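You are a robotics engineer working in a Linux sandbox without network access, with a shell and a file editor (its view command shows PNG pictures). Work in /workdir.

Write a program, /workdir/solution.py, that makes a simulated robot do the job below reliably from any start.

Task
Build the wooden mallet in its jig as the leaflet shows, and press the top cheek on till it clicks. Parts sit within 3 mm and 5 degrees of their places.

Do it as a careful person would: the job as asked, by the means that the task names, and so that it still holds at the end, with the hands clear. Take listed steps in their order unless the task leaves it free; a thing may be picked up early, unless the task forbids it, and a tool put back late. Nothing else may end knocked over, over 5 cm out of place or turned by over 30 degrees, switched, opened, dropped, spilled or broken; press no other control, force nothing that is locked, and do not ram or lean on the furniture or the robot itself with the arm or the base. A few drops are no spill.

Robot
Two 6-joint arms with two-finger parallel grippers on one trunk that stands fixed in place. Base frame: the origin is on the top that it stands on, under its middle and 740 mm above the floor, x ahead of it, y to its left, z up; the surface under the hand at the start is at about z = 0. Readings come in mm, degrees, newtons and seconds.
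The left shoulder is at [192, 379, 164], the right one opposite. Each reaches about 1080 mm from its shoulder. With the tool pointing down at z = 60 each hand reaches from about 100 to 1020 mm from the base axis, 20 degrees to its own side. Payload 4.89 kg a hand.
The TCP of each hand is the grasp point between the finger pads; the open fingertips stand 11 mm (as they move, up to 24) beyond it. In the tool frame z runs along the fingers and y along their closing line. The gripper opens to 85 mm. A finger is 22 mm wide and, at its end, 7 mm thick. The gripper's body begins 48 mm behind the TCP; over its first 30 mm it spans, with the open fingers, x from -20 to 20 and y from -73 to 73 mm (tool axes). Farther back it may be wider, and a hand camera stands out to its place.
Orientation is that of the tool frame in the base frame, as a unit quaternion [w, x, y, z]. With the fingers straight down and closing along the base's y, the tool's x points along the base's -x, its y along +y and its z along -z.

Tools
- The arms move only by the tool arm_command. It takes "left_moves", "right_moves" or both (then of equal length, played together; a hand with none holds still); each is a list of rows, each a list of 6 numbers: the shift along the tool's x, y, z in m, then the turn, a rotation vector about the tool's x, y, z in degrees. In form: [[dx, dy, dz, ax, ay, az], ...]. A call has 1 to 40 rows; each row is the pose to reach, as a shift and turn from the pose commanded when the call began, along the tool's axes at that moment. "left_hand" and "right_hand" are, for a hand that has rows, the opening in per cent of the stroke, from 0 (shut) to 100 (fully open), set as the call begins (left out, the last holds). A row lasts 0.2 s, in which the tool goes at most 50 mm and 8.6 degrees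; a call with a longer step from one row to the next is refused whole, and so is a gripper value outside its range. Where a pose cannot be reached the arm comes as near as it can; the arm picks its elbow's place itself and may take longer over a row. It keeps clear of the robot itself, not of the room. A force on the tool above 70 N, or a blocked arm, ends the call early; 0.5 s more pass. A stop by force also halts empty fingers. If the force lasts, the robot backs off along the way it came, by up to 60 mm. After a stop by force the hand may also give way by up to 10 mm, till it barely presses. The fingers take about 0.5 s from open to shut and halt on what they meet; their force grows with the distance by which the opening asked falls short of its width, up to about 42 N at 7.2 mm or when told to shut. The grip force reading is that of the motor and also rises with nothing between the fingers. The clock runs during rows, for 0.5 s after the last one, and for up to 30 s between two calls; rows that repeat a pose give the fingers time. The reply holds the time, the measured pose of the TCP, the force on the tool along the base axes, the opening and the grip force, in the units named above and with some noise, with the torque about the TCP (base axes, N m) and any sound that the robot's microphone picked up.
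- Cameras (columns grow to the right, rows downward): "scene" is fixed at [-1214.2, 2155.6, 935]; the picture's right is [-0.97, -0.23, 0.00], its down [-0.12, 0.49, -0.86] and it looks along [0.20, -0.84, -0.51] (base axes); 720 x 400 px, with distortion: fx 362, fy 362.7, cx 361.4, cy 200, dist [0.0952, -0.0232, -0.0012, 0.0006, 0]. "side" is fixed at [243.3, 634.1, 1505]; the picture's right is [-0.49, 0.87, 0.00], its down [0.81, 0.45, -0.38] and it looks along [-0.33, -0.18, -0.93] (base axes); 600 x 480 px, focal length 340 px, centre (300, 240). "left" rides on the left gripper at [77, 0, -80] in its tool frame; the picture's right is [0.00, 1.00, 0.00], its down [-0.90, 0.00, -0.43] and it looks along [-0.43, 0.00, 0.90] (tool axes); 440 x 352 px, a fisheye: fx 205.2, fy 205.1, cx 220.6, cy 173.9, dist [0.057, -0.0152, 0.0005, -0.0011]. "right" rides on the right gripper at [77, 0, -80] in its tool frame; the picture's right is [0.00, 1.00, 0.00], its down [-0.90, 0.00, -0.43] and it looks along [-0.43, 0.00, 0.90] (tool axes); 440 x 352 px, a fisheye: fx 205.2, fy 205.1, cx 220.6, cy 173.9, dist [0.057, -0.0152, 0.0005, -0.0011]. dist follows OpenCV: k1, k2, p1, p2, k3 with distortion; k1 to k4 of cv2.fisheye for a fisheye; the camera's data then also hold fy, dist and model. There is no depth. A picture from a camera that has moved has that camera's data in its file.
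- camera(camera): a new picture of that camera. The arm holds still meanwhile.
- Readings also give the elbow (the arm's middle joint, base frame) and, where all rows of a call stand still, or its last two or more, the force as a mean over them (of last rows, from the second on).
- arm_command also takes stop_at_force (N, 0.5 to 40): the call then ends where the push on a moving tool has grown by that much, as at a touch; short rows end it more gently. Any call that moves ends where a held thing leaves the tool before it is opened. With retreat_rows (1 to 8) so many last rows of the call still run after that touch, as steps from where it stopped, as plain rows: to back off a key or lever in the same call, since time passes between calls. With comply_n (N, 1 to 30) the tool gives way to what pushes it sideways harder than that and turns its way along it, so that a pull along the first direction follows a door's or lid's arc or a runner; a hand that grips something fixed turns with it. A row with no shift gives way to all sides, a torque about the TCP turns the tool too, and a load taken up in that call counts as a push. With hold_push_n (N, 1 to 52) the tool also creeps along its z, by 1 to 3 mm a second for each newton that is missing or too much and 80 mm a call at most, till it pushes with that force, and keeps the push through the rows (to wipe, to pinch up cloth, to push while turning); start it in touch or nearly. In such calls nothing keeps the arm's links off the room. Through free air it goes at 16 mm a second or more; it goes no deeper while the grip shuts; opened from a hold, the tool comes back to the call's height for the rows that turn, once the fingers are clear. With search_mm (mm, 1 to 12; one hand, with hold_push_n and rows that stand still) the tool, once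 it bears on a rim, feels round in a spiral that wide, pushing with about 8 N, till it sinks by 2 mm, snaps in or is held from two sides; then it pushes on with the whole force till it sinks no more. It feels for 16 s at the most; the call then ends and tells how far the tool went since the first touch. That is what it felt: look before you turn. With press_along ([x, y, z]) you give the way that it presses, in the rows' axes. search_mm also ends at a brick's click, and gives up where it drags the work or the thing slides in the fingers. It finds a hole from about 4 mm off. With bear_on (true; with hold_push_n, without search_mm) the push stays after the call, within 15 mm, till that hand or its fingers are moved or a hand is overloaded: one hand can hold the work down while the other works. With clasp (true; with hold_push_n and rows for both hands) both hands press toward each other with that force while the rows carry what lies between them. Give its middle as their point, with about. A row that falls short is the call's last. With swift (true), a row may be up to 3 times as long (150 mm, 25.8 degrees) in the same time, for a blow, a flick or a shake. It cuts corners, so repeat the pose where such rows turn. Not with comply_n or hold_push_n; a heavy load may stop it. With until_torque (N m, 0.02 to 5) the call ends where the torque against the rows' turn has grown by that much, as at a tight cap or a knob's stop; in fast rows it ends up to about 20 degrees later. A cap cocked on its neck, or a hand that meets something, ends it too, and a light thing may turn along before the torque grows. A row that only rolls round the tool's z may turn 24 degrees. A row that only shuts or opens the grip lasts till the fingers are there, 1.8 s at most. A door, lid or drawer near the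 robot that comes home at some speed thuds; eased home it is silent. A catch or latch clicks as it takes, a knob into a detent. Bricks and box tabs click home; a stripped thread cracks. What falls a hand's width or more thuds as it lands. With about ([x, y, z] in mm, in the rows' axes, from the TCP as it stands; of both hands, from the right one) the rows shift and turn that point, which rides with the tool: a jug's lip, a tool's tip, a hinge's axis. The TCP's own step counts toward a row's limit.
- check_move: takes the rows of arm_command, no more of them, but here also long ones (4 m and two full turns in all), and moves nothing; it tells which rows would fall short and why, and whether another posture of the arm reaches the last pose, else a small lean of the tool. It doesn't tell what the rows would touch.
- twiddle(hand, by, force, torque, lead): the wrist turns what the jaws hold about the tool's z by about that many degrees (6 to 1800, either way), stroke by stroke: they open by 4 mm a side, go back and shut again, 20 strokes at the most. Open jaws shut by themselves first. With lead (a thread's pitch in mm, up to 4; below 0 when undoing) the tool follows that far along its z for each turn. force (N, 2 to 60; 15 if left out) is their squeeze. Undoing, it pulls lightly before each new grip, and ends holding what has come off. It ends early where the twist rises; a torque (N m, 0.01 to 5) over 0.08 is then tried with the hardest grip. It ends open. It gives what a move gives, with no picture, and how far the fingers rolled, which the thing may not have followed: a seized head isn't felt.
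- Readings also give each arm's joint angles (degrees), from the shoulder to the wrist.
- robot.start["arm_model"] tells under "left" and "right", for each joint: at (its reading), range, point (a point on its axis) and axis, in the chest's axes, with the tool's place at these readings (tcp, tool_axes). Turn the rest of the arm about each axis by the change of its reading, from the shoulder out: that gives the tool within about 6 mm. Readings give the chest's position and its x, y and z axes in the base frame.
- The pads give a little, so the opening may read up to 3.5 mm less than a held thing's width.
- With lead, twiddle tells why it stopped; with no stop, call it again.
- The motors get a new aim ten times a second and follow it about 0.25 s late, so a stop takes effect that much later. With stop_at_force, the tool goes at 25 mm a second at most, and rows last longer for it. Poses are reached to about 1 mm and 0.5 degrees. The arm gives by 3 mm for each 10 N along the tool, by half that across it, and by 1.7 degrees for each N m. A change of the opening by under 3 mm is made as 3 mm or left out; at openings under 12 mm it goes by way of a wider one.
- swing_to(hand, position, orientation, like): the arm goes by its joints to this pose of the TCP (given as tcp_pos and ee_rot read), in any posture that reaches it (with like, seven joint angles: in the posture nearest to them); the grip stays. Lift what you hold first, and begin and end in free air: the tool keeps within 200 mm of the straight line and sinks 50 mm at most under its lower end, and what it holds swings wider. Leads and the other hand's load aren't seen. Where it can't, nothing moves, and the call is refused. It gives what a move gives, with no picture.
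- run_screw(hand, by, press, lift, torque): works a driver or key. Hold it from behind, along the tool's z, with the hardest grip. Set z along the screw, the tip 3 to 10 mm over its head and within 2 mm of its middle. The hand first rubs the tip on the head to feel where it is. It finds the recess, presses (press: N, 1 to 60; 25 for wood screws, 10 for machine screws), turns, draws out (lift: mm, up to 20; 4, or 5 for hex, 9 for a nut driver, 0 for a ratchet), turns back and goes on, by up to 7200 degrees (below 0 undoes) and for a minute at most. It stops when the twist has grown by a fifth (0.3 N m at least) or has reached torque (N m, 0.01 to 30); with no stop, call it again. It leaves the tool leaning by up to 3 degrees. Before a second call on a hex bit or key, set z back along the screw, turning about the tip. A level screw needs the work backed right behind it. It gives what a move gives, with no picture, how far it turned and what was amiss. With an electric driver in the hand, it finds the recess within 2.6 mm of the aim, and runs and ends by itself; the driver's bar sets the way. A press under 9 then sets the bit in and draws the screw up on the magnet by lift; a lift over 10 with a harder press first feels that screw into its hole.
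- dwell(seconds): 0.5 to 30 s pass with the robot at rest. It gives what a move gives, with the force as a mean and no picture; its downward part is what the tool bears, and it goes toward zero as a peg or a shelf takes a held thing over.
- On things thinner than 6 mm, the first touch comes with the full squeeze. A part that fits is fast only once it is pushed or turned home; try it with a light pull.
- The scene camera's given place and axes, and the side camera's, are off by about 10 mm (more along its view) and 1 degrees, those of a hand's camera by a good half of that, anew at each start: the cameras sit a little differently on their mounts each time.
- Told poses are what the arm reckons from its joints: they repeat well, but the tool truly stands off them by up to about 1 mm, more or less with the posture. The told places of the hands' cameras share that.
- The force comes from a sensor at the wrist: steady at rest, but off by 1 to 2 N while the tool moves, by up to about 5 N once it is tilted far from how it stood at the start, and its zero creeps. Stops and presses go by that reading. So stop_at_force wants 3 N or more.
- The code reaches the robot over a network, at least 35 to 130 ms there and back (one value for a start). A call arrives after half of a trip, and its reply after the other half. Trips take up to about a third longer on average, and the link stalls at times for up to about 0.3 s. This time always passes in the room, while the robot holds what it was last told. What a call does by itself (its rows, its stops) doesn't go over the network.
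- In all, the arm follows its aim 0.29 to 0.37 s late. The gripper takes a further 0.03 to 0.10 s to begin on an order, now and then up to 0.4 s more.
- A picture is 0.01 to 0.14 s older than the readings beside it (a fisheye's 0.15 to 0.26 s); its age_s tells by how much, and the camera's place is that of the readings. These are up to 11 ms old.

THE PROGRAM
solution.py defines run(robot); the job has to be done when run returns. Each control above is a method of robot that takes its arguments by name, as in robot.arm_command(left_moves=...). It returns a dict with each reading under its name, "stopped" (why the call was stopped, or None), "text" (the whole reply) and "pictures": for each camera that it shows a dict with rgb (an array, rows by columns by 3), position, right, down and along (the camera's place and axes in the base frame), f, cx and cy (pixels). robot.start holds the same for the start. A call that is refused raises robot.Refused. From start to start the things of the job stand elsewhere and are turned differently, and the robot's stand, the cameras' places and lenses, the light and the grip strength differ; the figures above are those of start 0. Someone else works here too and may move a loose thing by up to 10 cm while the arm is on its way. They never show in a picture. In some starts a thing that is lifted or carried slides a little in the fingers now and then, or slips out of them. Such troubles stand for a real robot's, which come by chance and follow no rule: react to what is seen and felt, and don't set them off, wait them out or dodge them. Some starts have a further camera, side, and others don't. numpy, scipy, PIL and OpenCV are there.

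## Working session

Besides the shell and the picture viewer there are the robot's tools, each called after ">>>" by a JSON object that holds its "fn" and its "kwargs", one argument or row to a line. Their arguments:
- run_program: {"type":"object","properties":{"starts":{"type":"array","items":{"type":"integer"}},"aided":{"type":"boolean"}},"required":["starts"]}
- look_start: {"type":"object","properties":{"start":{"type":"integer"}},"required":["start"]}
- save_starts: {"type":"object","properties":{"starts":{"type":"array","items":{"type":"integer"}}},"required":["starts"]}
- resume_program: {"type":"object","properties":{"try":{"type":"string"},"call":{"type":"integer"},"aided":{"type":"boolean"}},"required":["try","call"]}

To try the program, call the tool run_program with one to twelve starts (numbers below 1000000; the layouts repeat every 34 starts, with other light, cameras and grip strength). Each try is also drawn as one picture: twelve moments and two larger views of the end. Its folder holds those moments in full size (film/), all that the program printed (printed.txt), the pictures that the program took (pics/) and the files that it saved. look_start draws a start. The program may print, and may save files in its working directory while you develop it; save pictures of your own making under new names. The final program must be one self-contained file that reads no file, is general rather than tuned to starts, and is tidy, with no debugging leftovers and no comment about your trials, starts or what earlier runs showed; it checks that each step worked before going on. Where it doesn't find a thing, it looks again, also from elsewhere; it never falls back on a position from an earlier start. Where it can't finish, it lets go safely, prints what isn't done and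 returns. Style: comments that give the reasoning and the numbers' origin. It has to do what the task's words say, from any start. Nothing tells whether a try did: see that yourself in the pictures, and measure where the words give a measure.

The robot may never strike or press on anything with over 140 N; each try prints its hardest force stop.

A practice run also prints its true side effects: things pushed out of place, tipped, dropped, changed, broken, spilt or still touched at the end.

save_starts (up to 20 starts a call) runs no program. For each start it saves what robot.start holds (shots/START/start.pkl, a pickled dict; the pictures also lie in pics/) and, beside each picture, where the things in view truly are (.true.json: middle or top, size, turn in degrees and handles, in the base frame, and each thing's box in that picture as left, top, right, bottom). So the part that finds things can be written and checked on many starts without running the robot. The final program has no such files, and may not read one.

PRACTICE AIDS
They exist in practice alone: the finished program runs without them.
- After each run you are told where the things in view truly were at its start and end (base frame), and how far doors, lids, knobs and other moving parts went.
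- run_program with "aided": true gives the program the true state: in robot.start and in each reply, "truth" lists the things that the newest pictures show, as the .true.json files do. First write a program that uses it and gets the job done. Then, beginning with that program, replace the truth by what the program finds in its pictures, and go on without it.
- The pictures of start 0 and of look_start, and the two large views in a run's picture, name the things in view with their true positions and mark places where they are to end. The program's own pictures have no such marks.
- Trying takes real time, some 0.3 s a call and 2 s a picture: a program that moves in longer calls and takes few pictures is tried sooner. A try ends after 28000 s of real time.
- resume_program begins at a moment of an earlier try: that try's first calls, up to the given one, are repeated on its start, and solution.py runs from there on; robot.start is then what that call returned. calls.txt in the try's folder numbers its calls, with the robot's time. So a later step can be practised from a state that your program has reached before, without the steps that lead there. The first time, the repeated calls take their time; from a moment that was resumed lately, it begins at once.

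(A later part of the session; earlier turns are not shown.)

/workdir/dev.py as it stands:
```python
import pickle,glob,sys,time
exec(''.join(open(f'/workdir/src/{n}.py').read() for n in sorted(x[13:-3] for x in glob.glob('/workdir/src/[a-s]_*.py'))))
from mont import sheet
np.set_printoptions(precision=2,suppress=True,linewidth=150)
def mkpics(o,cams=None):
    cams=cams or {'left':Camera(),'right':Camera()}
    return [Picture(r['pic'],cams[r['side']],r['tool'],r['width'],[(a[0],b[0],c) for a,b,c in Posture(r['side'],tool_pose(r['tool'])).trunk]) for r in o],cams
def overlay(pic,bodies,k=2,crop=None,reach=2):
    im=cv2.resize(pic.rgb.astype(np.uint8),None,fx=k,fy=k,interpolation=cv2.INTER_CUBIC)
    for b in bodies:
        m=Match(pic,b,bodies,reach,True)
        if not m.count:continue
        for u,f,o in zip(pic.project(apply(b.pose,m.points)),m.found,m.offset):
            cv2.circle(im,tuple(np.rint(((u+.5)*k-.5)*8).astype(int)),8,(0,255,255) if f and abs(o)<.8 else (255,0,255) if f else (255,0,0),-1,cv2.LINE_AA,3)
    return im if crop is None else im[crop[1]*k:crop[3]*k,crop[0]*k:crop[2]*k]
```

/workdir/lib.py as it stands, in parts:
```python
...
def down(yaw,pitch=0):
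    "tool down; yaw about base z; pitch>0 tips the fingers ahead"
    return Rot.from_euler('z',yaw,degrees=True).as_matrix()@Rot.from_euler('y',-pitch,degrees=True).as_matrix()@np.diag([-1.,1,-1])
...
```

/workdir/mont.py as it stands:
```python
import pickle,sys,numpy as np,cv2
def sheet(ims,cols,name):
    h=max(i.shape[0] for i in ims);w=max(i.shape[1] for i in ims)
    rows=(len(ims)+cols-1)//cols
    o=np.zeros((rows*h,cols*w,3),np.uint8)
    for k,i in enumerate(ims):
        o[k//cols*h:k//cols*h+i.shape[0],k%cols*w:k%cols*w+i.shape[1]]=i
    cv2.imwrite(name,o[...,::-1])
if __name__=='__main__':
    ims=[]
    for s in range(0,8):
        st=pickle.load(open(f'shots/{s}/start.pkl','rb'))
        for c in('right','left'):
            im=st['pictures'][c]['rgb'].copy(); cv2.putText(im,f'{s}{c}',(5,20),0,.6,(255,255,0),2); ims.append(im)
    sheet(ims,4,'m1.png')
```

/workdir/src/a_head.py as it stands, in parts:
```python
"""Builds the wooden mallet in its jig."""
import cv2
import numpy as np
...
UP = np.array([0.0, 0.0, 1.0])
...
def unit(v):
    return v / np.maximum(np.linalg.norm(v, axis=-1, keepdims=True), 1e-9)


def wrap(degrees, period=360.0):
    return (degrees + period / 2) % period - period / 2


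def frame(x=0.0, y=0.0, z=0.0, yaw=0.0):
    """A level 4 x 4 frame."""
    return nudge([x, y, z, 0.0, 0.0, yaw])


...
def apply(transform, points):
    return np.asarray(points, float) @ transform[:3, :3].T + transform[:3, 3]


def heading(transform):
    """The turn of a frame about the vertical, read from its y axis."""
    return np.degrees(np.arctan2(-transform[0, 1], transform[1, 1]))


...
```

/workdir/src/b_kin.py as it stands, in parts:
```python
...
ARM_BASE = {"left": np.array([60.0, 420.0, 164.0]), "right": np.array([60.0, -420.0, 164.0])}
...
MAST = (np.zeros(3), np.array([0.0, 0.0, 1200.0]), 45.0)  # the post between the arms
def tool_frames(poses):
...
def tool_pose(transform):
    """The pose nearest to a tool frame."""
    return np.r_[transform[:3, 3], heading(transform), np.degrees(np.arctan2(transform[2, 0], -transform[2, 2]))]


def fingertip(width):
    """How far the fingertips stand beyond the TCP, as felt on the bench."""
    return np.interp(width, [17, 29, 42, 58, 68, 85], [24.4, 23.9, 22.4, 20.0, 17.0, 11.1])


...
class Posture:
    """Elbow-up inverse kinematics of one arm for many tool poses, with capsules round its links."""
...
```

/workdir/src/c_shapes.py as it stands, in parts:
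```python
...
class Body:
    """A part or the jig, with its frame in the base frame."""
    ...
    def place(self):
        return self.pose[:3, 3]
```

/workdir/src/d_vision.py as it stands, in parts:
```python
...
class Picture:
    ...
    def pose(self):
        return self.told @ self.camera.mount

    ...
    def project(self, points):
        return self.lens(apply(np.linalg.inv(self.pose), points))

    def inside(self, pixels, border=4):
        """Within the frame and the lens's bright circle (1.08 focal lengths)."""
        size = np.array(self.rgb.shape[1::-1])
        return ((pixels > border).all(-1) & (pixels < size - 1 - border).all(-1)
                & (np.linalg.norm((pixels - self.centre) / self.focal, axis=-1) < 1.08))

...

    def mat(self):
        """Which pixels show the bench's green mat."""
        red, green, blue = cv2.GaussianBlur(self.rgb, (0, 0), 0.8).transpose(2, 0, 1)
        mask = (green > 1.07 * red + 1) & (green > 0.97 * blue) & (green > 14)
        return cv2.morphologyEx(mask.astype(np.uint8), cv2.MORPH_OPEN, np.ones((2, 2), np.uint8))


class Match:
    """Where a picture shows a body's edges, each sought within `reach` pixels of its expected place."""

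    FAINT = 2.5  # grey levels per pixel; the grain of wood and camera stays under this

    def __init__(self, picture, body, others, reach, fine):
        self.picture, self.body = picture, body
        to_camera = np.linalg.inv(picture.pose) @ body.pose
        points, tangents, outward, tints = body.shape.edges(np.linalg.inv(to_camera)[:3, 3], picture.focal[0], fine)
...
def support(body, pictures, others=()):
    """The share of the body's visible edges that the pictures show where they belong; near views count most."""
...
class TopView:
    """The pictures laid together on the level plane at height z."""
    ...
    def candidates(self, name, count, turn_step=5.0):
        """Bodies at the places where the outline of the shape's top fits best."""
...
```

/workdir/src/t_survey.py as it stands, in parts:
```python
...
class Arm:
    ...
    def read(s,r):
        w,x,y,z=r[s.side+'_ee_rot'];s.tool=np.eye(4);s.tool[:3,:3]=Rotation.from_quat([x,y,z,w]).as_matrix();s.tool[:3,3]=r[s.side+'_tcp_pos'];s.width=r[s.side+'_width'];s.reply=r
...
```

```bash
cd /workdir && ls runs/003_start0/pics runs/004_start0/pics runs/005_start0/pics | grep png | tr '\n' ' '; ls pics; cat runs/005_start0/solution.py | head -80
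```

```text
000_left.png 000_right.png 000_scene.png 000_side.png 003_left.png 006_left.png 008_left.png 010_left.png 013_left.png 015_left.png 019_left.png 021_left.png 023_left.png 000_left.png 000_right.png 000_scene.png 000_side.png 000_left.png 000_right.png 000_scene.png 000_side.png import numpy as np, cv2, pickle
from scipy.spatial.transform import Rotation as Rot
def down(yaw,pitch=0):
    "tool down; yaw about base z; pitch>0 tips the fingers ahead"
    return Rot.from_euler('z',yaw,degrees=True).as_matrix()@Rot.from_euler('y',-pitch,degrees=True).as_matrix()@np.diag([-1.,1,-1])
class Arm:
    def __init__(s,robot,side):
        s.r=robot;s.side=side;s.take(robot.start)
    def take(s,rep):
        s.rep=rep
        s.p=np.array(rep[s.side+'_tcp_pos'],float);q=rep[s.side+'_ee_rot']
        s.R=Rot.from_quat([q[1],q[2],q[3],q[0]]).as_matrix()
    def go(s,p,R=None,hand=None,step=40,**kw):
        R=s.R if R is None else R
        d=s.R.T@(np.array(p,float)-s.p);w=Rot.from_matrix(s.R.T@R).as_rotvec(degrees=True)
        n=int(max(1,np.ceil(np.linalg.norm(d)/step),np.ceil(np.linalg.norm(w)/8)))
        rows=[list(np.r_[d/1000,w]*(k+1)/n) for k in range(n)]
        rows+=rows[-1:]
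        a={s.side+'_moves':rows}
        if hand is not None:a[s.side+'_hand']=hand
        rep=s.r.arm_command(**a,**kw);s.take(rep)
        print(s.side,'go',np.round(p),'->',s.p,rep['stopped'],rep[s.side+'_joint angles'],list(rep['pictures']))
        return rep
import numpy as np
from scipy.spatial.transform import Rotation as Rot
Z=np.array([0,0,1.])
def ik(side,p,R):
    m=np.array([1,-1. if side=='left' else 1,1])
    B=np.array([60,-420,164.])
    p=np.asarray(p,float)*m;t=R[:,2]*m;tx=R[:,0]*m
    w3=p-242*t;v=w3-B;r=np.hypot(v[0],v[1])
    if r<136:return None
    a=np.arctan2(v[1],v[0])-np.arcsin(134/r)
    a=(a+np.pi)%(2*np.pi)-np.pi
    e=np.array([np.cos(a),np.sin(a),0]);n=np.array([-e[1],e[0],0])
    d=np.cross(t,n);d/=np.linalg.norm(d)
    w2=w3-100*d;w1=w2-127*n
    h=(w1-B)@e;z=(w1-B)[2];c=(h*h+z*z-425**2-392**2)/(2*425*392)
    if abs(c)>=1:return None
    q4=np.arccos(c);q2=np.arctan2(h,z)-np.arctan2(392*np.sin(q4),425+392*c)
    phi=np.arctan2(-d[2],d@e)
    q7=np.arctan2(np.cross(-d,tx)@t,-d@tx)
    q=np.degrees([a,q2,0,q4,q2+q4-phi,np.arccos(t@n),q7])
    u=np.sin(q2)*e+np.cos(q2)*Z;E=B+7*n+425*u;f=(w1-E)/392
    S=B+138*n
    caps={'base':(B-164*Z,B+20*Z,60),'sh':(B+38*n,B+158*n,60),'up':(S,S+400*u,50),'elb':(E+20*n,E+140*n,55),'fore':(E+10*f,E+390*f,38),
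     'w1':(w1-20*n,w1+120*n,40),'w2':(w2-10*d,w2+110*d,40),'w3':(w3-20*t,w3+100*t,40),'grip':(w3+100*t,w3+190*t,42),'fing':(w3+190*t,w3+250*t,15),'cam':(p+77*tx-80*t,p+77*tx-110*t,20)}
    return q,{k:(a*m,b*m,r) for k,(a,b,r) in caps.items()}
def segdist(c1,c2):
    a=np.linspace(c1[0],c1[1],25);d=c2[1]-c2[0]
    s=np.clip((a-c2[0])@d/(d@d),0,1)
    return np.linalg.norm(a-c2[0]-s[:,None]*d,axis=1).min()-c1[2]-c2[2]
import re
def chk(A,way):
    rows=[]
    for p,R in way:
        rows.append(list(np.r_[A.R.T@(np.array(p,float)-A.p)/1000,Rot.from_matrix(A.R.T@R).as_rotvec(degrees=True)]))
    try:
        r=A.r.check_move(**{A.side+'_moves':rows})
    except A.r.Refused as e:
        return 'REFUSED '+str(e)
    return r['text']
def run(robot):
    L=Arm(robot,'left');Rr=Arm(robot,'right')
    rng=np.random.default_rng(0)
    out=[]
    for b,home in ((0,[400,420,330]),(-45,[330,150,330]),(45,[300,660,330]),(90,[60,760,330])):
        L.go([400,520,330],down(0))
        if b==90: L.go([300,700,330],down(45))
        L.go(home,down(b+20))
        print(ik('left',L.p,L.R)[0])
        k=0
        while k<110:
            a=np.radians(b+rng.uniform(-22,22));r=rng.uniform(140,290);z=rng.uniform(15,130)
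            o=np.array([np.cos(a),np.sin(a),0]);p=np.array([60,420,z])+r*o
            R=down(b+20+rng.uniform(-130,130),-rng.choice([0,15,25,35]))
            s=ik('left',p,R)
            if s is None or s[0][3]>164:continue
            k+=1
            t=chk(L,[(p+o*130+Z*100,R),(p,R)])
```

```bash
cd /workdir && python3 - <<'E'
from dev import *
import json
ims=[]
for n in ['003','006','008','010','013','015','019','021','023']:
    im=cv2.imread(f'runs/003_start0/pics/{n}_left.png')[...,::-1].copy();cv2.putText(im,n,(5,20),0,.6,(255,255,0),2);ims.append(im)
sheet(ims,3,'m1.png')
E
```

```text
(no output)
```

View /workdir/m1.png

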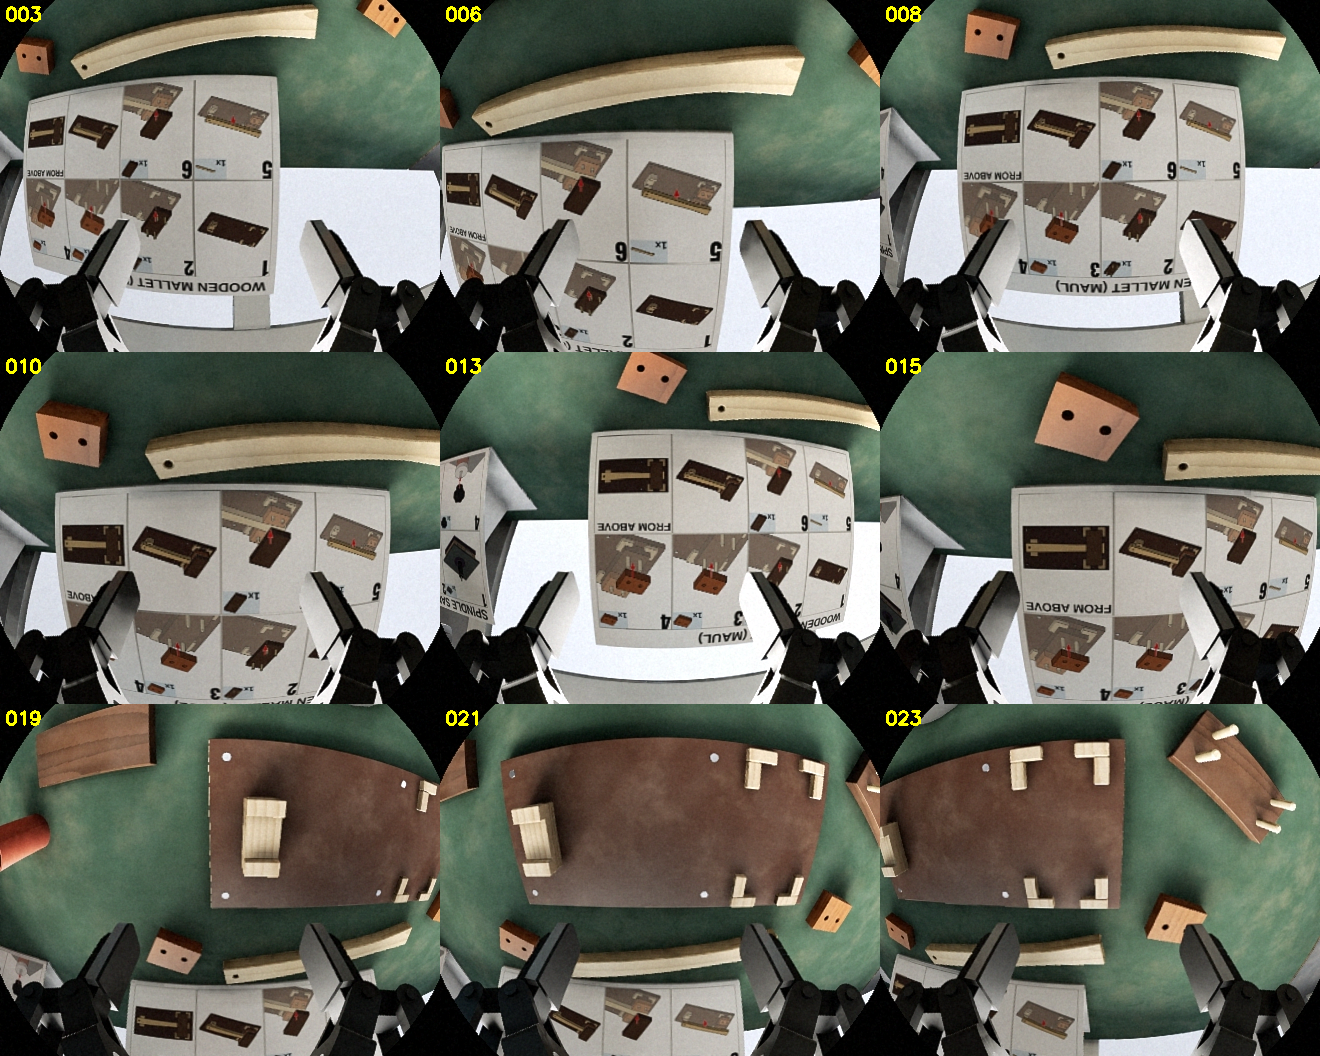

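```bash
cd /workdir && cat > src/e_bench.py <<'E'


# ---------------------------------------------------------------------------
# The bench as a height map

TALLEST = 280.0  # the leaflets, at 265 mm, are the tallest things on the bench
WALL = 720.0  # the window wall stands at x = 740
CELL = 2.0
CORNER = np.array([-200.0, -700.0])
CELLS = np.stack(np.meshgrid(np.arange(500), np.arange(900), indexing="ij"), -1) * CELL + CORNER


def cell_of(points):
    index = np.rint((points[..., :2] - CORNER) / CELL).astype(int)
    return np.clip(index[..., 0], 0, CELLS.shape[0] - 1), np.clip(index[..., 1], 0, CELLS.shape[1] - 1)


def widen(heights, mm):
    size = 2 * int(mm / CELL) + 1
    return cv2.dilate(heights, cv2.getStructuringElement(cv2.MORPH_ELLIPSE, (size, size)))


def relief(bodies):
    """The height map of the bodies alone."""
    heights = np.zeros(CELLS.shape[:2], np.float32)
    for body in bodies:
        for slab in body.shape.solids:
            corners = np.vstack([apply(body.pose, np.c_[slab.corners, [z] * len(slab.corners)])
                                 for z in (slab.low, slab.high)])
            outline = cv2.convexHull(np.rint(16 * (corners[:, 1::-1] - CORNER[::-1]) / CELL).astype(np.int32))
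            patch = cv2.fillConvexPoly(np.zeros_like(heights), outline, float(corners[:, 2].max()), shift=4)
            heights = np.maximum(heights, patch)
    return heights


def clutter_from(pictures, bodies):
    """The most that anything but the bodies can stand up.

    A sight line that reaches the mat has passed through free air, so each cell
    is lower than the lowest such line over it.
    """
    coarse = CELLS[1::3, 1::3]
    heights = np.full(coarse.shape[:2], TALLEST, np.float32)
    for picture in pictures:
        mat = picture.mat()
        for z in np.arange(0, min(TALLEST, picture.pose[2, 3] - 20), 6.0):
            rows, columns = np.nonzero(heights > z)
            pixels = picture.project(np.c_[coarse[rows, columns], np.full(len(rows), z)])
            free = picture.inside(pixels)
            free[free] = mat[tuple(np.rint(pixels[free, ::-1]).astype(int).T)] > 0
            heights[rows[free], columns[free]] = z
    heights = cv2.morphologyEx(heights, cv2.MORPH_OPEN, np.ones((3, 3), np.uint8))  # stains on the mat
    heights = np.kron(heights, np.ones((3, 3), np.float32))[:CELLS.shape[0], :CELLS.shape[1]]
    known = relief(bodies)
    heights[widen(known, 6) > 0] = 0
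    heights[(widen(known, 24) > 0) & (heights < 50)] = 0  # the bodies' shadows and the gaps between them
    for base in ARM_BASE.values():  # the arms' own feet, which Posture.free looks after
        heights[np.linalg.norm(CELLS - base[:2], axis=-1) < 150] = 0
    return heights


def box_points(low, high, spacing):
    """Points on the faces of a box."""
    axes = [np.linspace(a, b, 2 + int(abs(b - a) / spacing)) for a, b in zip(low, high)]
    points = np.stack(np.meshgrid(*axes), -1).reshape(-1, 3)
    return points[((points == low) | (points == high)).any(1)]


def hand_points(width, grip_width):
    """Points round the hand in the tool frame: 1 mm off the pads, 3 off their links and 8 off the rest."""
    tip, half = fingertip(grip_width), width / 2
    finger = np.vstack([box_points((-12, half, tip - 30), (12, half + 8, tip), 6),
                        box_points((-18, half, tip - 62), (18, half + 35, tip - 27), 12)])
    return np.vstack([finger, finger * [1, -1, 1],
                      box_points((-28, -81, -100), (28, 81, -40), 20),
                      box_points((-48, -50, -160), (48, 50, -70), 25),
                      box_points((48, -30, -130), (107, 30, -62), 20)])  # the camera


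class Room:
    """Tells which tool poses are clear of the bench's things and of the robot, as these stand just now."""

    AROUND = np.vstack([[[np.cos(a), np.sin(a), 0] for a in np.arange(8) * np.pi / 4], -UP])

    def __init__(self, side, clutter, bodies, other_arm):
        self.side, self.others = side, [MAST, *other_arm]
        self.tight = np.maximum(clutter, relief(bodies))
        self.tight[CELLS[..., 0] > WALL] = 2000
        # Travel gets 12 mm all round, as the arm cuts corners by up to 10 mm.
        self.roomy = widen(self.tight, 12) + 12

    def allows(self, poses, points, travel=False):
        poses = np.atleast_2d(poses)
        posture, tools = Posture(self.side, poses), tool_frames(poses)
        clear = posture.free(self.others)
        placed = points @ tools[clear, :3, :3].transpose(0, 2, 1) + tools[clear, None, :3, 3]
        clear[clear] = (placed[..., 2] > (self.roomy if travel else self.tight)[cell_of(placed)]).all(1)
        for start, end, radius in posture.forearm + posture.wrist:
            skin = np.linspace(start, end, 5)[:, :, None] + (radius + 8) * self.AROUND
            clear &= (skin[..., 2] > self.roomy[cell_of(skin)]).all((0, 2))
        return clear

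    def route(self, start, goal, points):
        """Waypoints from one pose to another: up, across as low as possible, and down.  None if there are none."""
        base = ARM_BASE[self.side][:2]
        lowest = min(start[2], goal[2])
        for height in lowest + np.array([0, 25, 50, 80, 120, 170, 230, 300, 380]):
            first, last = raised(start, max(0, height - start[2])), raised(goal, max(0, height - goal[2]))
            if not self.allows([first, last], points, travel=True).all():
                continue
            if not self.allows(np.vstack([between(start, first), between(last, goal)]), points).all():
                continue
            turn = wrap(goal[3] - start[3])
            # The last joint's range may call for the long way round, and the trunk for a curve or a step outwards.
            for out, curved, sweep in itertools.product((0, 70, 150, -100), (False, True),
                                                        (turn, turn - np.copysign(360, turn))):
                last[3] = start[3] + sweep
                near, far = (pose + np.r_[out * unit(pose[:2] - base), 0, 0, 0] for pose in (first, last))
                across = [first, *(arc(near, far, base) if curved else (near, far)), last]
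                if self.allows(np.vstack([between(*leg) for leg in zip(across, across[1:])]), points, True).all():
                    return [*across, raised(last, goal[2] - last[2])]
        return None


def raised(pose, mm):
    return pose + np.array([0, 0, mm, 0, 0])


def between(start, end, mm=12.0, degrees=6.0):
    """Evenly spaced poses after the start, up to the end."""
    count = max(1.0, np.linalg.norm(end[:3] - start[:3]) / mm, np.linalg.norm(end[3:] - start[3:]) / degrees)
    return np.linspace(start, end, 1 + int(np.ceil(count)))[1:]


def arc(start, end, centre):
    """Poses on a curve round the arm's base, passing in front of it."""
    ends = np.array([start[:2], end[:2]]) - centre
    radius = np.linspace(*np.linalg.norm(ends, axis=1), 7)
    angle = np.linspace(*np.arctan2(ends[:, 1], ends[:, 0]), 7)
    poses = np.linspace(start, end, 7)
    poses[:, :2] = centre + radius[:, None] * np.c_[np.cos(angle), np.sin(angle)]
    return poses
E
cat > src/f_grips.py <<'E'


# ---------------------------------------------------------------------------
# Grips and places

# The leaflet's steps 2 to 6, with each part's place in the jig's frame.  Its view from above
# shows the handle's dovetail standing 6 mm proud of the head.
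STEPS = {
    "pegged cheek": frame(0, 0, BOARD_TOP),
    "far block": frame(45, 0, BOARD_TOP + THICK),
    "near block": frame(-45, 0, BOARD_TOP + THICK),
    "handle": frame(0, 29 + 6 - 150, BOARD_TOP + THICK),
    "top cheek": frame(0, 0, BOARD_TOP + 2 * THICK),
}


class Grip:
    """A way to take a part by its two parallel sides.

    `shift` runs along these sides from the centre of mass, `above` is the
    fingertips' height over the part's underside, and `spare` is how much wider
    than the part the fingers open on their way down.
    """

    def __init__(self, name, turn, tilt, shift, above, spare):
        if name == "handle":
            self.width, yaw, middle = 2 * np.interp(shift, [-80, 45], [16.2, 12.8]), turn + 90, (0, shift)
        else:
            self.width, yaw = 58.0, turn
            middle = (shift + {"far block": -4.6, "near block": 4.6}.get(name, 0), 0)
        self.opening, self.firm = self.width + spare, above < THICK / 2
        slope = np.radians(tilt)
        tip = above + 11 * abs(np.sin(slope))  # a corner of the 22 mm pad is its lowest point
        height = tip + fingertip(self.width) * np.cos(slope)
        back = (height - (tip + THICK) / 2) * np.tan(slope)
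        self.tool = frame(*middle, 0, yaw) @ tool_frames([back, 0, height, 0, tilt])
        self.cost = abs(shift) / 8 + abs(tilt) / (10 if tilt > 0 else 4) + above / 2 - spare / 2

    def at(self, part_pose):
        return tool_pose(part_pose @ self.tool)

    @staticmethod
    def choices(name):
        """All grips of a part, the best first: upright, central, deep and with room to spare.

        The shallow ones keep the fingertips over the jig's board, for a part that lies close beside it.
        """
        shifts = {"far block": (0, -8, 8), "near block": (0, -8, 8), "pegged cheek": (0, -12, 12, -24, 24)}
        grips = itertools.product((0, 180), (0, 8, 15, 20, 25, 30, 36, -8, -15),
                                  shifts.get(name, (0, -15, 15, -30, 30)), (3.0, BOARD_TOP + 2), (14, 8))
        return sorted((Grip(name, *grip) for grip in grips), key=lambda grip: grip.cost)


def usable(room, grips, part_pose, rise=50.0):
    """Those of the grips with which the hand can come down on a part at this pose."""
    clear = np.zeros(len(grips), bool)
    for size in {(grip.opening, grip.width) for grip in grips}:
        chosen = [k for k, grip in enumerate(grips) if (grip.opening, grip.width) == size]
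        poses = np.array([grips[k].at(part_pose) for k in chosen])
        points = hand_points(*size)
        clear[chosen] = room.allows(poses, points) & room.allows(raised(poses, rise), points)
    return [grip for grip, fine in zip(grips, clear) if fine]


def goals(name, jig):
    """A part's place in the base frame; a cheek fits either way round."""
    return [jig.pose @ STEPS[name] @ frame(yaw=turn) for turn in ((0, 180) if "cheek" in name else (0,))]
E
sed -i 's/^import cv2$/import itertools\n\nimport cv2/' src/a_head.py
cat > truth.py <<'E'
from dev import *
import json
def things(s):
    th={}
    for f in glob.glob(f'shots/{s}/pics/*.true.json'):
        for t in json.load(open(f))['things']:th[(t['name'],tuple(t['centre']))]=t
    return list(th.values())
def bodies_of(T):
    B={}
    for t in T:
        x,y,z=t['centre'];n=t['name'];yaw=t['yaw']+90
        if n.startswith('pegged'):B['pegged cheek']=Body('pegged cheek',frame(x,y,0,yaw))
        if n.startswith('smooth'):B['top cheek']=Body('top cheek',frame(x,y,0,yaw))
        if n=='mallet handle':B['handle']=Body('handle',frame(x,y,0,yaw))
        if 'core' in n:
            k='far block' if t['tilt']<90 else 'near block'
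            B[k]=Body(k,frame(x,y,0,yaw)@frame(5.9 if k[0]=='f' else -5.9))
    return B
if __name__=='__main__':
    for s in (0,7,9,20,12):
        print(s,[(t['name'],t['centre'],t['size'],t['yaw']) for t in things(s) if 'sleeve' in t['name'] or 'leaf' in t['name']])
    print({k:(b.place,heading(b.pose)) for k,b in bodies_of(things(0)).items()})
E
python3 truth.py
cat > t3.py <<'E'
from truth import *
AREA=((0,560),(-260,960));ims=[]
for d in sorted(glob.glob('runs/007_*')):
    o=pickle.load(open(d+'/out.pkl','rb'));pics,cams=mkpics(o);cam=cams['left']
    c=TopView(pics,BOARD_TOP,AREA,5).candidates('jig',2,3);R=[]
    for b in c:
        cam.mount=np.eye(4);fit([b],pics,(9,7,5,3,2,1.5),camera=cam);R.append((support(b,pics),b,cam.mount))
    s,jig,cam.mount=max(R,key=lambda r:r[0]);print(d,jig.place)
    B=[jig,*bodies_of(things(int(d.split('start')[1]))).values()]
    t=time.time();h=clutter_from(pics,B);print(time.time()-t)
    im=cv2.applyColorMap(np.uint8(np.sqrt(h/280)*255),cv2.COLORMAP_TURBO)[...,::-1].copy();im[relief(B)>0]=255
    ims.append(cv2.resize(im[::-1,::-1],None,fx=.7,fy=.7,interpolation=cv2.INTER_AREA))
sheet(ims,2,'m1.png')
E
python3 t3.py
```

```text
0 [('new sanding sleeve', [260.0, 75.0, 38.0], [44.0, 44.0, 75.0], -90.0), ('sander leaflet', [599.0, -245.0, 133.0], [420.0, 193.0, 265.0], -90.0), ('worn sanding sleeve', [290.0, -245.0, 106.0], [44.0, 44.0, 75.0], -90.0), ('mallet leaflet', [601.0, 365.0, 133.0], [420.0, 193.0, 265.0], -90.0)]
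7 [('mallet leaflet', [599.0, 263.0, 133.0], [420.0, 193.0, 265.0], -84.0)]
9 [('mallet leaflet', [621.0, 237.0, 133.0], [420.0, 193.0, 265.0], -87.0), ('new sanding sleeve', [260.0, -225.0, 38.0], [44.0, 44.0, 75.0], -90.0)]
20 [('mallet leaflet', [609.0, 221.0, 133.0], [420.0, 193.0, 265.0], -86.0), ('new sanding sleeve', [260.0, -225.0, 38.0], [44.0, 44.0, 75.0], -90.0)]
12 [('new sanding sleeve', [260.0, -125.0, 38.0], [44.0, 44.0, 75.0], -90.0), ('mallet leaflet', [627.0, 191.0, 133.0], [420.0, 193.0, 265.0], -89.0)]
{'pegged cheek': (array([215., 729.,   0.]), np.float64(56.0)), 'far block': (array([378.72, 685.57,   0.  ]), np.float64(-14.0)), 'near block': (array([422.74, 241.68,   0.  ]), np.float64(-26.999999999999993)), 'handle': (array([441., 454.,   0.]), np.float64(9.0)), 'top cheek': (array([181., 176.,   0.]), np.float64(91.0))}
runs/007_start0 [272.7  565.55   0.  ]
1.3150358200073242
runs/007_start20 [271.76 265.29  -0.  ]
1.4784739017486572
runs/007_start7 [271.34 265.51  -0.  ]
1.7787532806396484
runs/007_start9 [272.25 264.93  -0.  ]
1.455070972442627
```

View /workdir/m1.png

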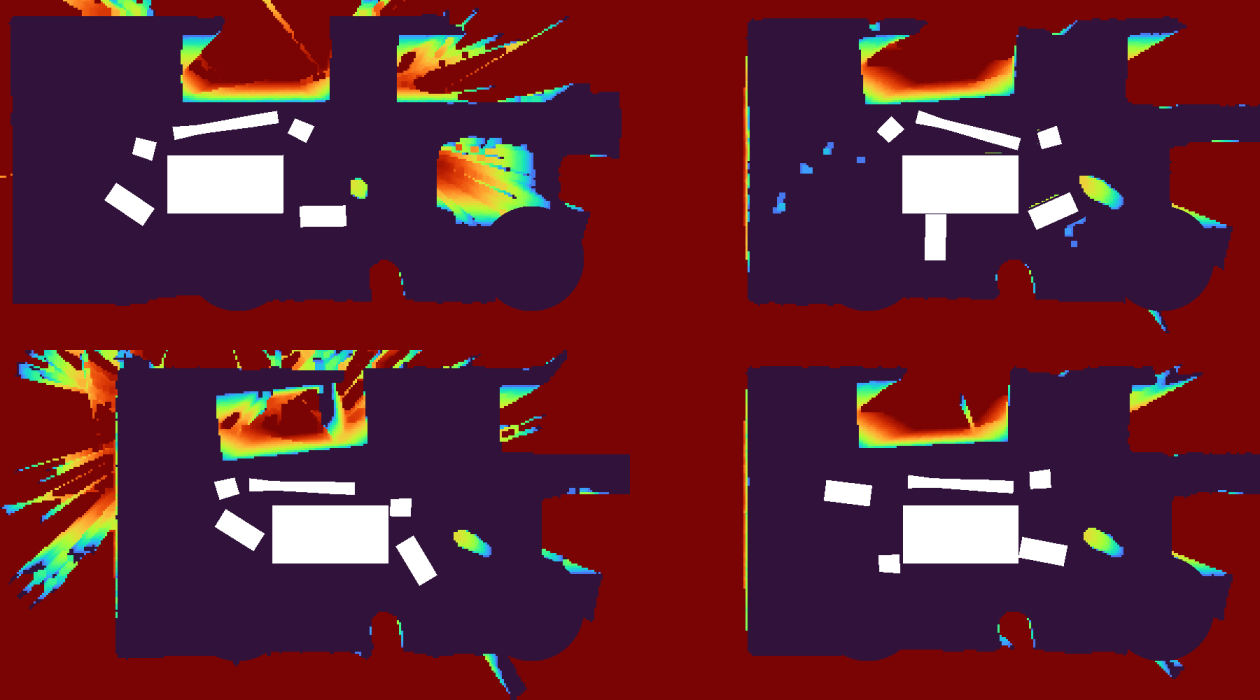

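```bash
cd /workdir && cat > t4.py <<'E'
from dev import *
ims=[]
for d,k in (('7',3),('7',4),('20',0),('20',4),('0',4),('9',2)):
    o=pickle.load(open(f'runs/007_start{d}/out.pkl','rb'));pics,cams=mkpics(o);p=pics[k]
    r,g,b=np.log(cv2.GaussianBlur(p.rgb,(0,0),1.2)+4).transpose(2,0,1)
    m=p.mat()>0;c=g-r;c2=g-b
    print(d,np.percentile(c[m],[1,10,50,90]),np.percentile(c2[m],[1,10,50,90]))
    ims+=[p.rgb.astype(np.uint8),cv2.applyColorMap(np.uint8(np.clip((c-np.median(c[m]))/.5+1,0,1)*255),cv2.COLORMAP_TURBO)[...,::-1]]
ims=[cv2.resize(i,None,fx=.75,fy=.75,interpolation=cv2.INTER_AREA) for i in ims]
sheet(ims,4,'m1.png')
E
python3 t4.py
```

```text
7 [0.04 0.19 0.28 0.32] [0.01 0.14 0.16 0.21]
7 [0.03 0.16 0.27 0.32] [-0.01  0.12  0.17  0.22]
20 [0.04 0.09 0.13 0.17] [0.18 0.2  0.22 0.25]
20 [0.01 0.09 0.14 0.18] [0.17 0.21 0.24 0.29]
0 [0.02 0.17 0.26 0.35] [0.05 0.16 0.21 0.24]
9 [0.04 0.12 0.18 0.24] [0.13 0.18 0.21 0.25]
```

View /workdir/m1.png

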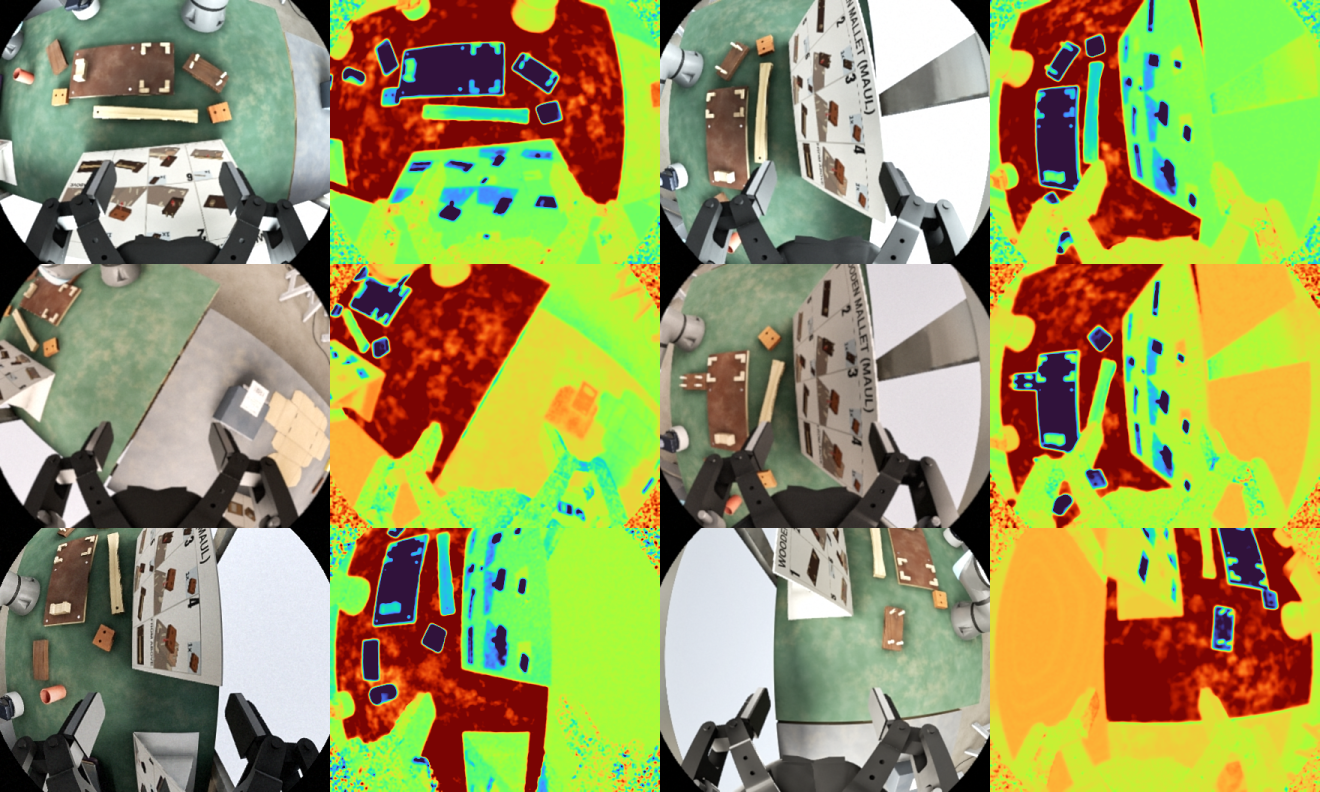

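```bash
cd /workdir && python3 - <<'E'
from dev import *
M=[];N=[]
for s in range(34):
    st=pickle.load(open(f'shots/{s}/start.pkl','rb'))
    for c in('left','right'):
        im=cv2.GaussianBlur(st['pictures'][c]['rgb'].astype(np.float32),(0,0),1.2)
        v=np.log(im+8)@[-.5,1,-.5];br=(im[...,1]>45)
        m=np.median(v[br&(v>.09)]) if (br&(v>.09)).sum()>3000 else np.nan
        n=v[br&(v<.55*m)&(abs(im[...,0]-im[...,2])<.2*im[...,1])]
        M.append(m);N.append(np.percentile(n,[50,95]) if len(n)>100 else [np.nan]*2)
print(np.nanpercentile(M,[0,10,50,90,100]),np.nanpercentile(N,[0,10,50,90,100],axis=0).T)
E
python3 - <<'E'
import re
p='/workdir/src/d_vision.py';s=open(p).read()
a=s.index('    def mat(self):');b=s.index('class Match:')
s=s[:a]+'''    def mat(self):
        """Which pixels show the bench's green mat.

        Greenness is about 0.2 there and under 0.06 on grey or white, whatever the colour cast.
        """
        rgb = cv2.GaussianBlur(self.rgb, (0, 0), 1.2)
        greenness = np.log(rgb + 8) @ [-0.5, 1, -0.5]
        green = (greenness > 0.08) & (rgb[..., 1] > 25)
        green &= greenness > 0.55 * np.median(np.r_[greenness[green], 0.2])
        return cv2.morphologyEx(green.astype(np.uint8), cv2.MORPH_OPEN, np.ones((3, 3), np.uint8))


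'''+s[b:]
open(p,'w').write(s)
E
python3 t3.py >/dev/null
cat > t5.py <<'E'
from truth import *
def scene(s):
    T=things(s);B=bodies_of(T);cl=np.zeros(CELLS.shape[:2],np.float32)
    sl=[t['centre'][1] for t in T if t['name'].startswith('new sand')]
    jy=sl[0]+490 if sl else 265 if s==7 else None
    if jy is None: jy=round((B['handle'].place[1]+115-65)/100)*100+65
    B['jig']=Body('jig',frame(272,jy))
    cl[np.linalg.norm(CELLS-[260,jy-490],axis=-1)<30]=90
    cl[(abs(CELLS[...,0]-290)<120)&(abs(CELLS[...,1]-jy+810)<140)]=250
    L=[t for t in T if t['name']=='mallet leaflet']
    x,y,yaw=(*L[0]['centre'][:2],L[0]['yaw']+90) if L else (max(570,B['handle'].place[0]+165),jy-150,0)
    q=(CELLS-[x,y])@frame(yaw=yaw)[:2,:2]
    cl=np.maximum(cl,np.where(abs(q[...,1])<215,np.clip((q[...,0]+98)*5,0,280),0)).astype(np.float32)
    cl[CELLS[...,0]<-50]=280;cl[np.linalg.norm(CELLS-[60,420],axis=-1)<150]=0
    return B,cl
PR=Posture('right',[430,-330,380,0,0]).links;PL=Posture('left',[-260,740,400,150,0]).links
if __name__=='__main__':
  G={n:Grip.choices(n) for n in STEPS}
  d=lambda g:f"t{tool_pose(g.tool)[4]:.0f}"+('' if g.firm else 'S')+('' if g.opening-g.width>10 else 'n')
  for s in range(34):
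    B,cl=scene(s);o=[];t=time.time()
    for n in STEPS:
        room=Room('left',cl,B.values(),PR);pick=usable(room,G[n],B[n].pose)
        rest=[b for k,b in B.items() if k!=n];room2=Room('left',cl,rest,PR)
        fin=[g for goal in goals(n,B['jig']) for g in usable(room2,pick,goal) if g.firm]
        anyg=usable(room2,G[n],goals(n,B['jig'])[0])
        if fin:o.append(d(min(fin,key=lambda g:g.cost)))
        else:
            pr=usable(Room('right',cl,B.values(),PL),G[n],B[n].pose)
            o.append(f"[L:{d(pick[0]) if pick else '-'} R:{d(pr[0]) if pr else '-'} G:{d(anyg[0]) if anyg else '-'}]")
        B[n]=Body(n,goals(n,B['jig'])[0])
    print(s,B['jig'].place[1],*o)
E
time python3 t5.py
```

```text
[0.13 0.18 0.22 0.24 0.26] [[-0.07  0.    0.01  0.02  0.08]
 [-0.03  0.02  0.04  0.06  0.1 ]]
0 565.0 t0 t0 t8 t25 t0
1 465.0 t8 t0 [L:t0 R:t0 G:t20] t15 t15
2 565.0 t0 t0 t8 [L:- R:- G:t25] t8
3 465.0 t8 t0 t20 t0 t15
4 565.0 t0 t0 t8 t36 t36
5 565.0 t30 t0 t8 [L:- R:- G:t25] t0
6 565.0 [L:t15S R:- G:t0] t0 t8 t25 t0
7 265.0 t8 t15 [L:t0S R:t0S G:t0] t0 t0
8 465.0 t8 t0 t20 t15 t15
9 265.0 t0 [L:t36S R:- G:t0] t0 t0 t0
10 565.0 t0 t0 t8 t25 [L:- R:t0 G:t0]
11 415.0 t8 t0 t15 t0 t8
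12 365.0 t8 t0 t20 t0 t0
13 565.0 t0 t0 t8 [L:- R:- G:t25] t0
14 565.0 t0 t0 [L:- R:- G:t8] [L:t8 R:- G:t25] t0
15 565.0 [L:t20S R:- G:t0] t0 t8 t25 [L:t8S R:t8 G:t0]
16 465.0 t8 t0 t20 t15 t15
17 515.0 t8 t0 t15 t25 t15
18 565.0 [L:t15S R:- G:t0] t0 t8 t25 t15
19 565.0 t0 t0 [L:t-15 R:t-15 G:t8] t25 t0
20 265.0 t30 t0 t0 t0 t0
21 365.0 t20 t0 t20 t0 t0
22 565.0 t0 t0 t8 t25 t20
23 565.0 t8 t0 [L:t-15 R:t-15 G:t8] t25 t0
24 415.0 t8 t0 t15 t0 t8
25 515.0 t8 t0 [L:t0 R:t0 G:t20] [L:t0S R:t36S G:t25] t15
26 565.0 t0 t0 [L:- R:- G:t8] [L:- R:- G:t25] [L:- R:t8 G:t0]
27 565.0 t0 t0 [L:t25 R:t-8 G:t8] t25 t0
28 565.0 t0 t0 t8 t36 t0
29 565.0 t0 [L:t0S R:- G:t0] t8 t36 t0
30 565.0 t0 t0 [L:- R:- G:t8] t36 t8
31 565.0 t0 t0 t8 t36 t0
32 465.0 t8 t0 t20 t0 t15
33 565.0 [L:t15S R:- G:t0] t0 t8 t36 t0
real	1m1.208s
user	1m1.034s
sys	0m0.336s
```

View /workdir/m1.png

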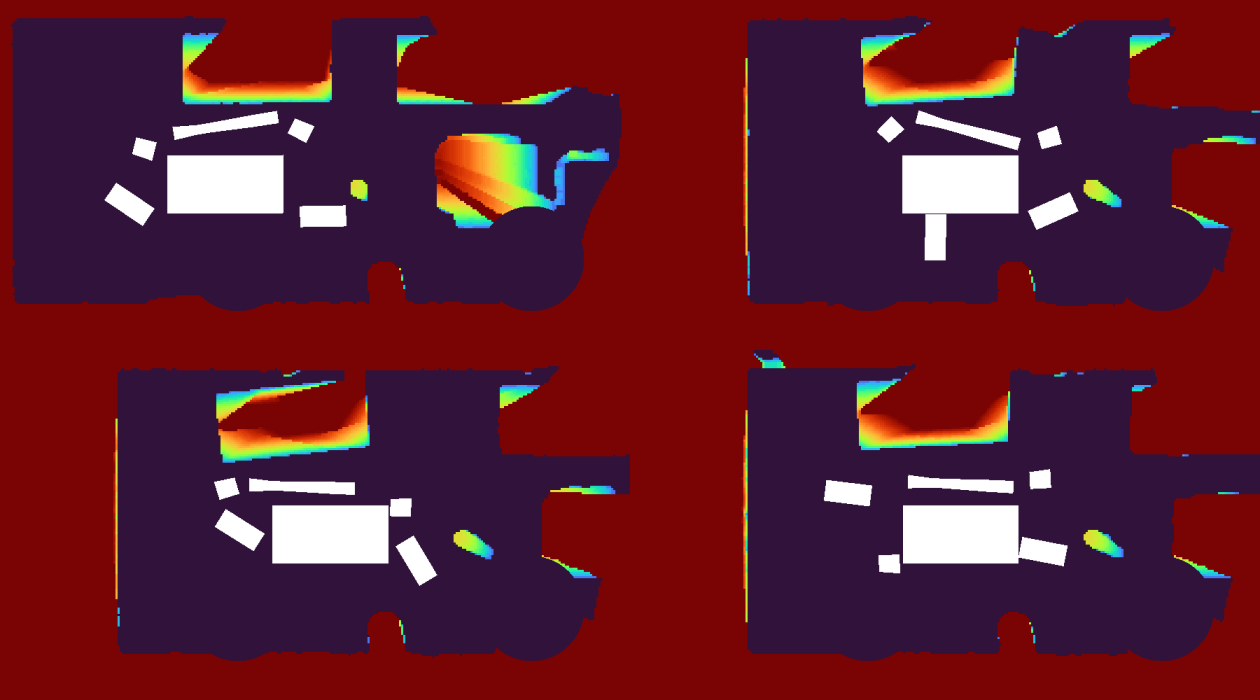

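```bash
cd /workdir && python3 - <<'E'
p='/workdir/src/e_bench.py';s=open(p).read()
a=s.index('def hand_points');b=s.index('class Room:')
s=s[:a]+'''def hand_points(opening, grip_width):
    """Points round the hand in the tool frame, 1 mm off the pads and some 4 mm off the rest."""
    tip, half = fingertip(grip_width), opening / 2
    finger = np.vstack([box_points((-12, half, tip - 18), (12, half + 8, tip), 6),
                        box_points((-14, half, tip - 42), (14, half + 15, tip - 18), 10),
                        box_points((-18, half, -65), (18, half + 35, tip - 42), 12)])
    return np.vstack([finger, finger * [1, -1, 1],
                      box_points((-24, -74, -100), (24, 74, -62), 16),
                      box_points((-24, -30, -62), (24, 30, -44), 12),
                      box_points((-44, -48, -160), (44, 48, -76), 22),
                      box_points((44, -26, -125), (102, 26, -66), 18)])  # the camera


'''+s[b:]
open(p,'w').write(s)
p='/workdir/src/f_grips.py';s=open(p).read()
a=s.index('class Grip:');b=s.index('def usable')
s=s[:a]+'''class Grip:
    """A way to take a part by two opposite sides.

    `turn` is the tool's yaw in the part's frame, `shift` runs along the gripped
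    sides from the centre of mass, `above` is the fingertips' height over the
    part's underside, and `spare` is how much wider than the part the fingers
    open on their way down.  Only a firm grip is good for building a part in.
    """

    def __init__(self, name, turn, tilt, shift, above, spare):
        middle = {"far block": -4.6, "near block": 4.6}.get(name, 0.0)
        self.width, self.firm = 58.0, above < THICK / 2
        if name == "handle":
            self.width = 2 * np.interp(shift, [-80, 45], [16.2, 12.8])
        elif turn % 180:  # across a block's wedge, at the wider edge of the pads
            self.width, self.firm = 50.2, False
        self.opening = self.width + spare
        slope = np.radians(tilt)
        tip = above + 11 * abs(np.sin(slope))  # a corner of the 22 mm pad is its lowest point
        height = tip + fingertip(self.width) * np.cos(slope)
        back = (height - (tip + THICK) / 2) * np.tan(slope)
        spot = (middle, shift) if turn % 180 else (middle + shift, 0)
        self.tool = frame(*spot, 0, turn) @ tool_frames([back, 0, height, 0, tilt])
        self.cost = abs(shift) / 8 + abs(tilt) / (10 if tilt > 0 else 4) + above / 2 - spare / 2 - self.firm

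    def at(self, part_pose):
        return tool_pose(part_pose @ self.tool)

    @staticmethod
    def choices(name):
        """All grips of a part, the best first: upright, central, deep and with room to spare.

        The shallow ones keep the fingertips over the jig's board, for a part that lies close beside it.
        """
        turns, shifts = {"pegged cheek": ((0, 180), (0, -12, 12, -24, 24)),
                         "top cheek": ((0, 180), (0, -15, 15, -30, 30)),
                         "handle": ((90, 270), (0, -20, 20, -40, 40, -60))}.get(name, ((0, 90, 180, 270), (0, -8, 8)))
        grips = itertools.product(turns, (0, 8, 15, 20, 25, 30, 36, -8, -15), shifts, (3.0, BOARD_TOP + 2), (14, 8))
        return sorted((Grip(name, *grip) for grip in grips), key=lambda grip: grip.cost)


'''+s[b:]
open(p,'w').write(s)
s=open('/workdir/t5.py').read()
s=s.replace("<30]=90","<26]=84").replace("(q[...,0]+98)*5","(q[...,0]+100)*2.5").replace("'S')","'S' if g.tool[2,3]>33 else 'X')")
open('/workdir/t5.py','w').write(s)
E
time python3 t5.py
```

```text
0 565.0 t0 t0 t8 t25 t0
1 465.0 t8 t0 t20 t0 t15
2 565.0 t0 t0 t8 t25 t8
3 465.0 t8 t0 t20 t0 t15
4 565.0 t0 t0 t8 t25 t36
5 565.0 t30 t0 t8 t25 t0
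6 565.0 [L:t15S R:- G:t0] t0 t8 t25 t0
7 265.0 t8 t8 [L:t0X R:t0X G:t0] t0 t0
8 465.0 t8 t0 t20 t0 t15
9 265.0 t0 [L:t36X R:- G:t0] t0 t0 t0
10 565.0 t0 t0 t8 t25 [L:- R:t0 G:t0]
11 415.0 t8 t0 t15 t0 t8
12 365.0 t8 t0 t20 t0 t0
13 565.0 t0 t0 t8 t25 t0
14 565.0 t0 t0 [L:- R:- G:t8] t25 t0
15 565.0 [L:t20S R:- G:t0] t0 t8 t25 [L:t8S R:t8 G:t0]
16 465.0 t8 t0 t20 t0 t15
17 515.0 t8 t0 t20 t25 t15
18 565.0 [L:t15S R:- G:t0] t0 t8 t25 t15
19 565.0 t0 t0 [L:t0 R:t0 G:t8] t25 t0
20 265.0 t30 t0 t0 t0 t0
21 365.0 t20 t0 t20 t0 t0
22 565.0 t0 t0 t8 t25 t20
23 565.0 t8 t0 [L:t-8 R:t-8 G:t8] t25 t0
24 415.0 t8 t0 t15 t0 t8
25 515.0 t8 t0 t20 [L:t0S R:t36S G:t25] t15
26 565.0 t0 t0 [L:t0X R:t0X G:t8] t25 [L:- R:t8 G:t0]
27 565.0 t0 t0 t8 t25 t0
28 565.0 t0 t0 t8 t25 t0
29 565.0 t0 [L:t0X R:- G:t0] t8 t25 t0
30 565.0 t0 t0 [L:- R:- G:t8] t30 t8
31 565.0 t0 t0 t8 t25 t0
32 465.0 t8 t0 t20 t0 t15
33 565.0 [L:t15S R:- G:t0] t0 t8 t25 t0
real	1m13.727s
user	1m13.496s
sys	0m0.352s
```

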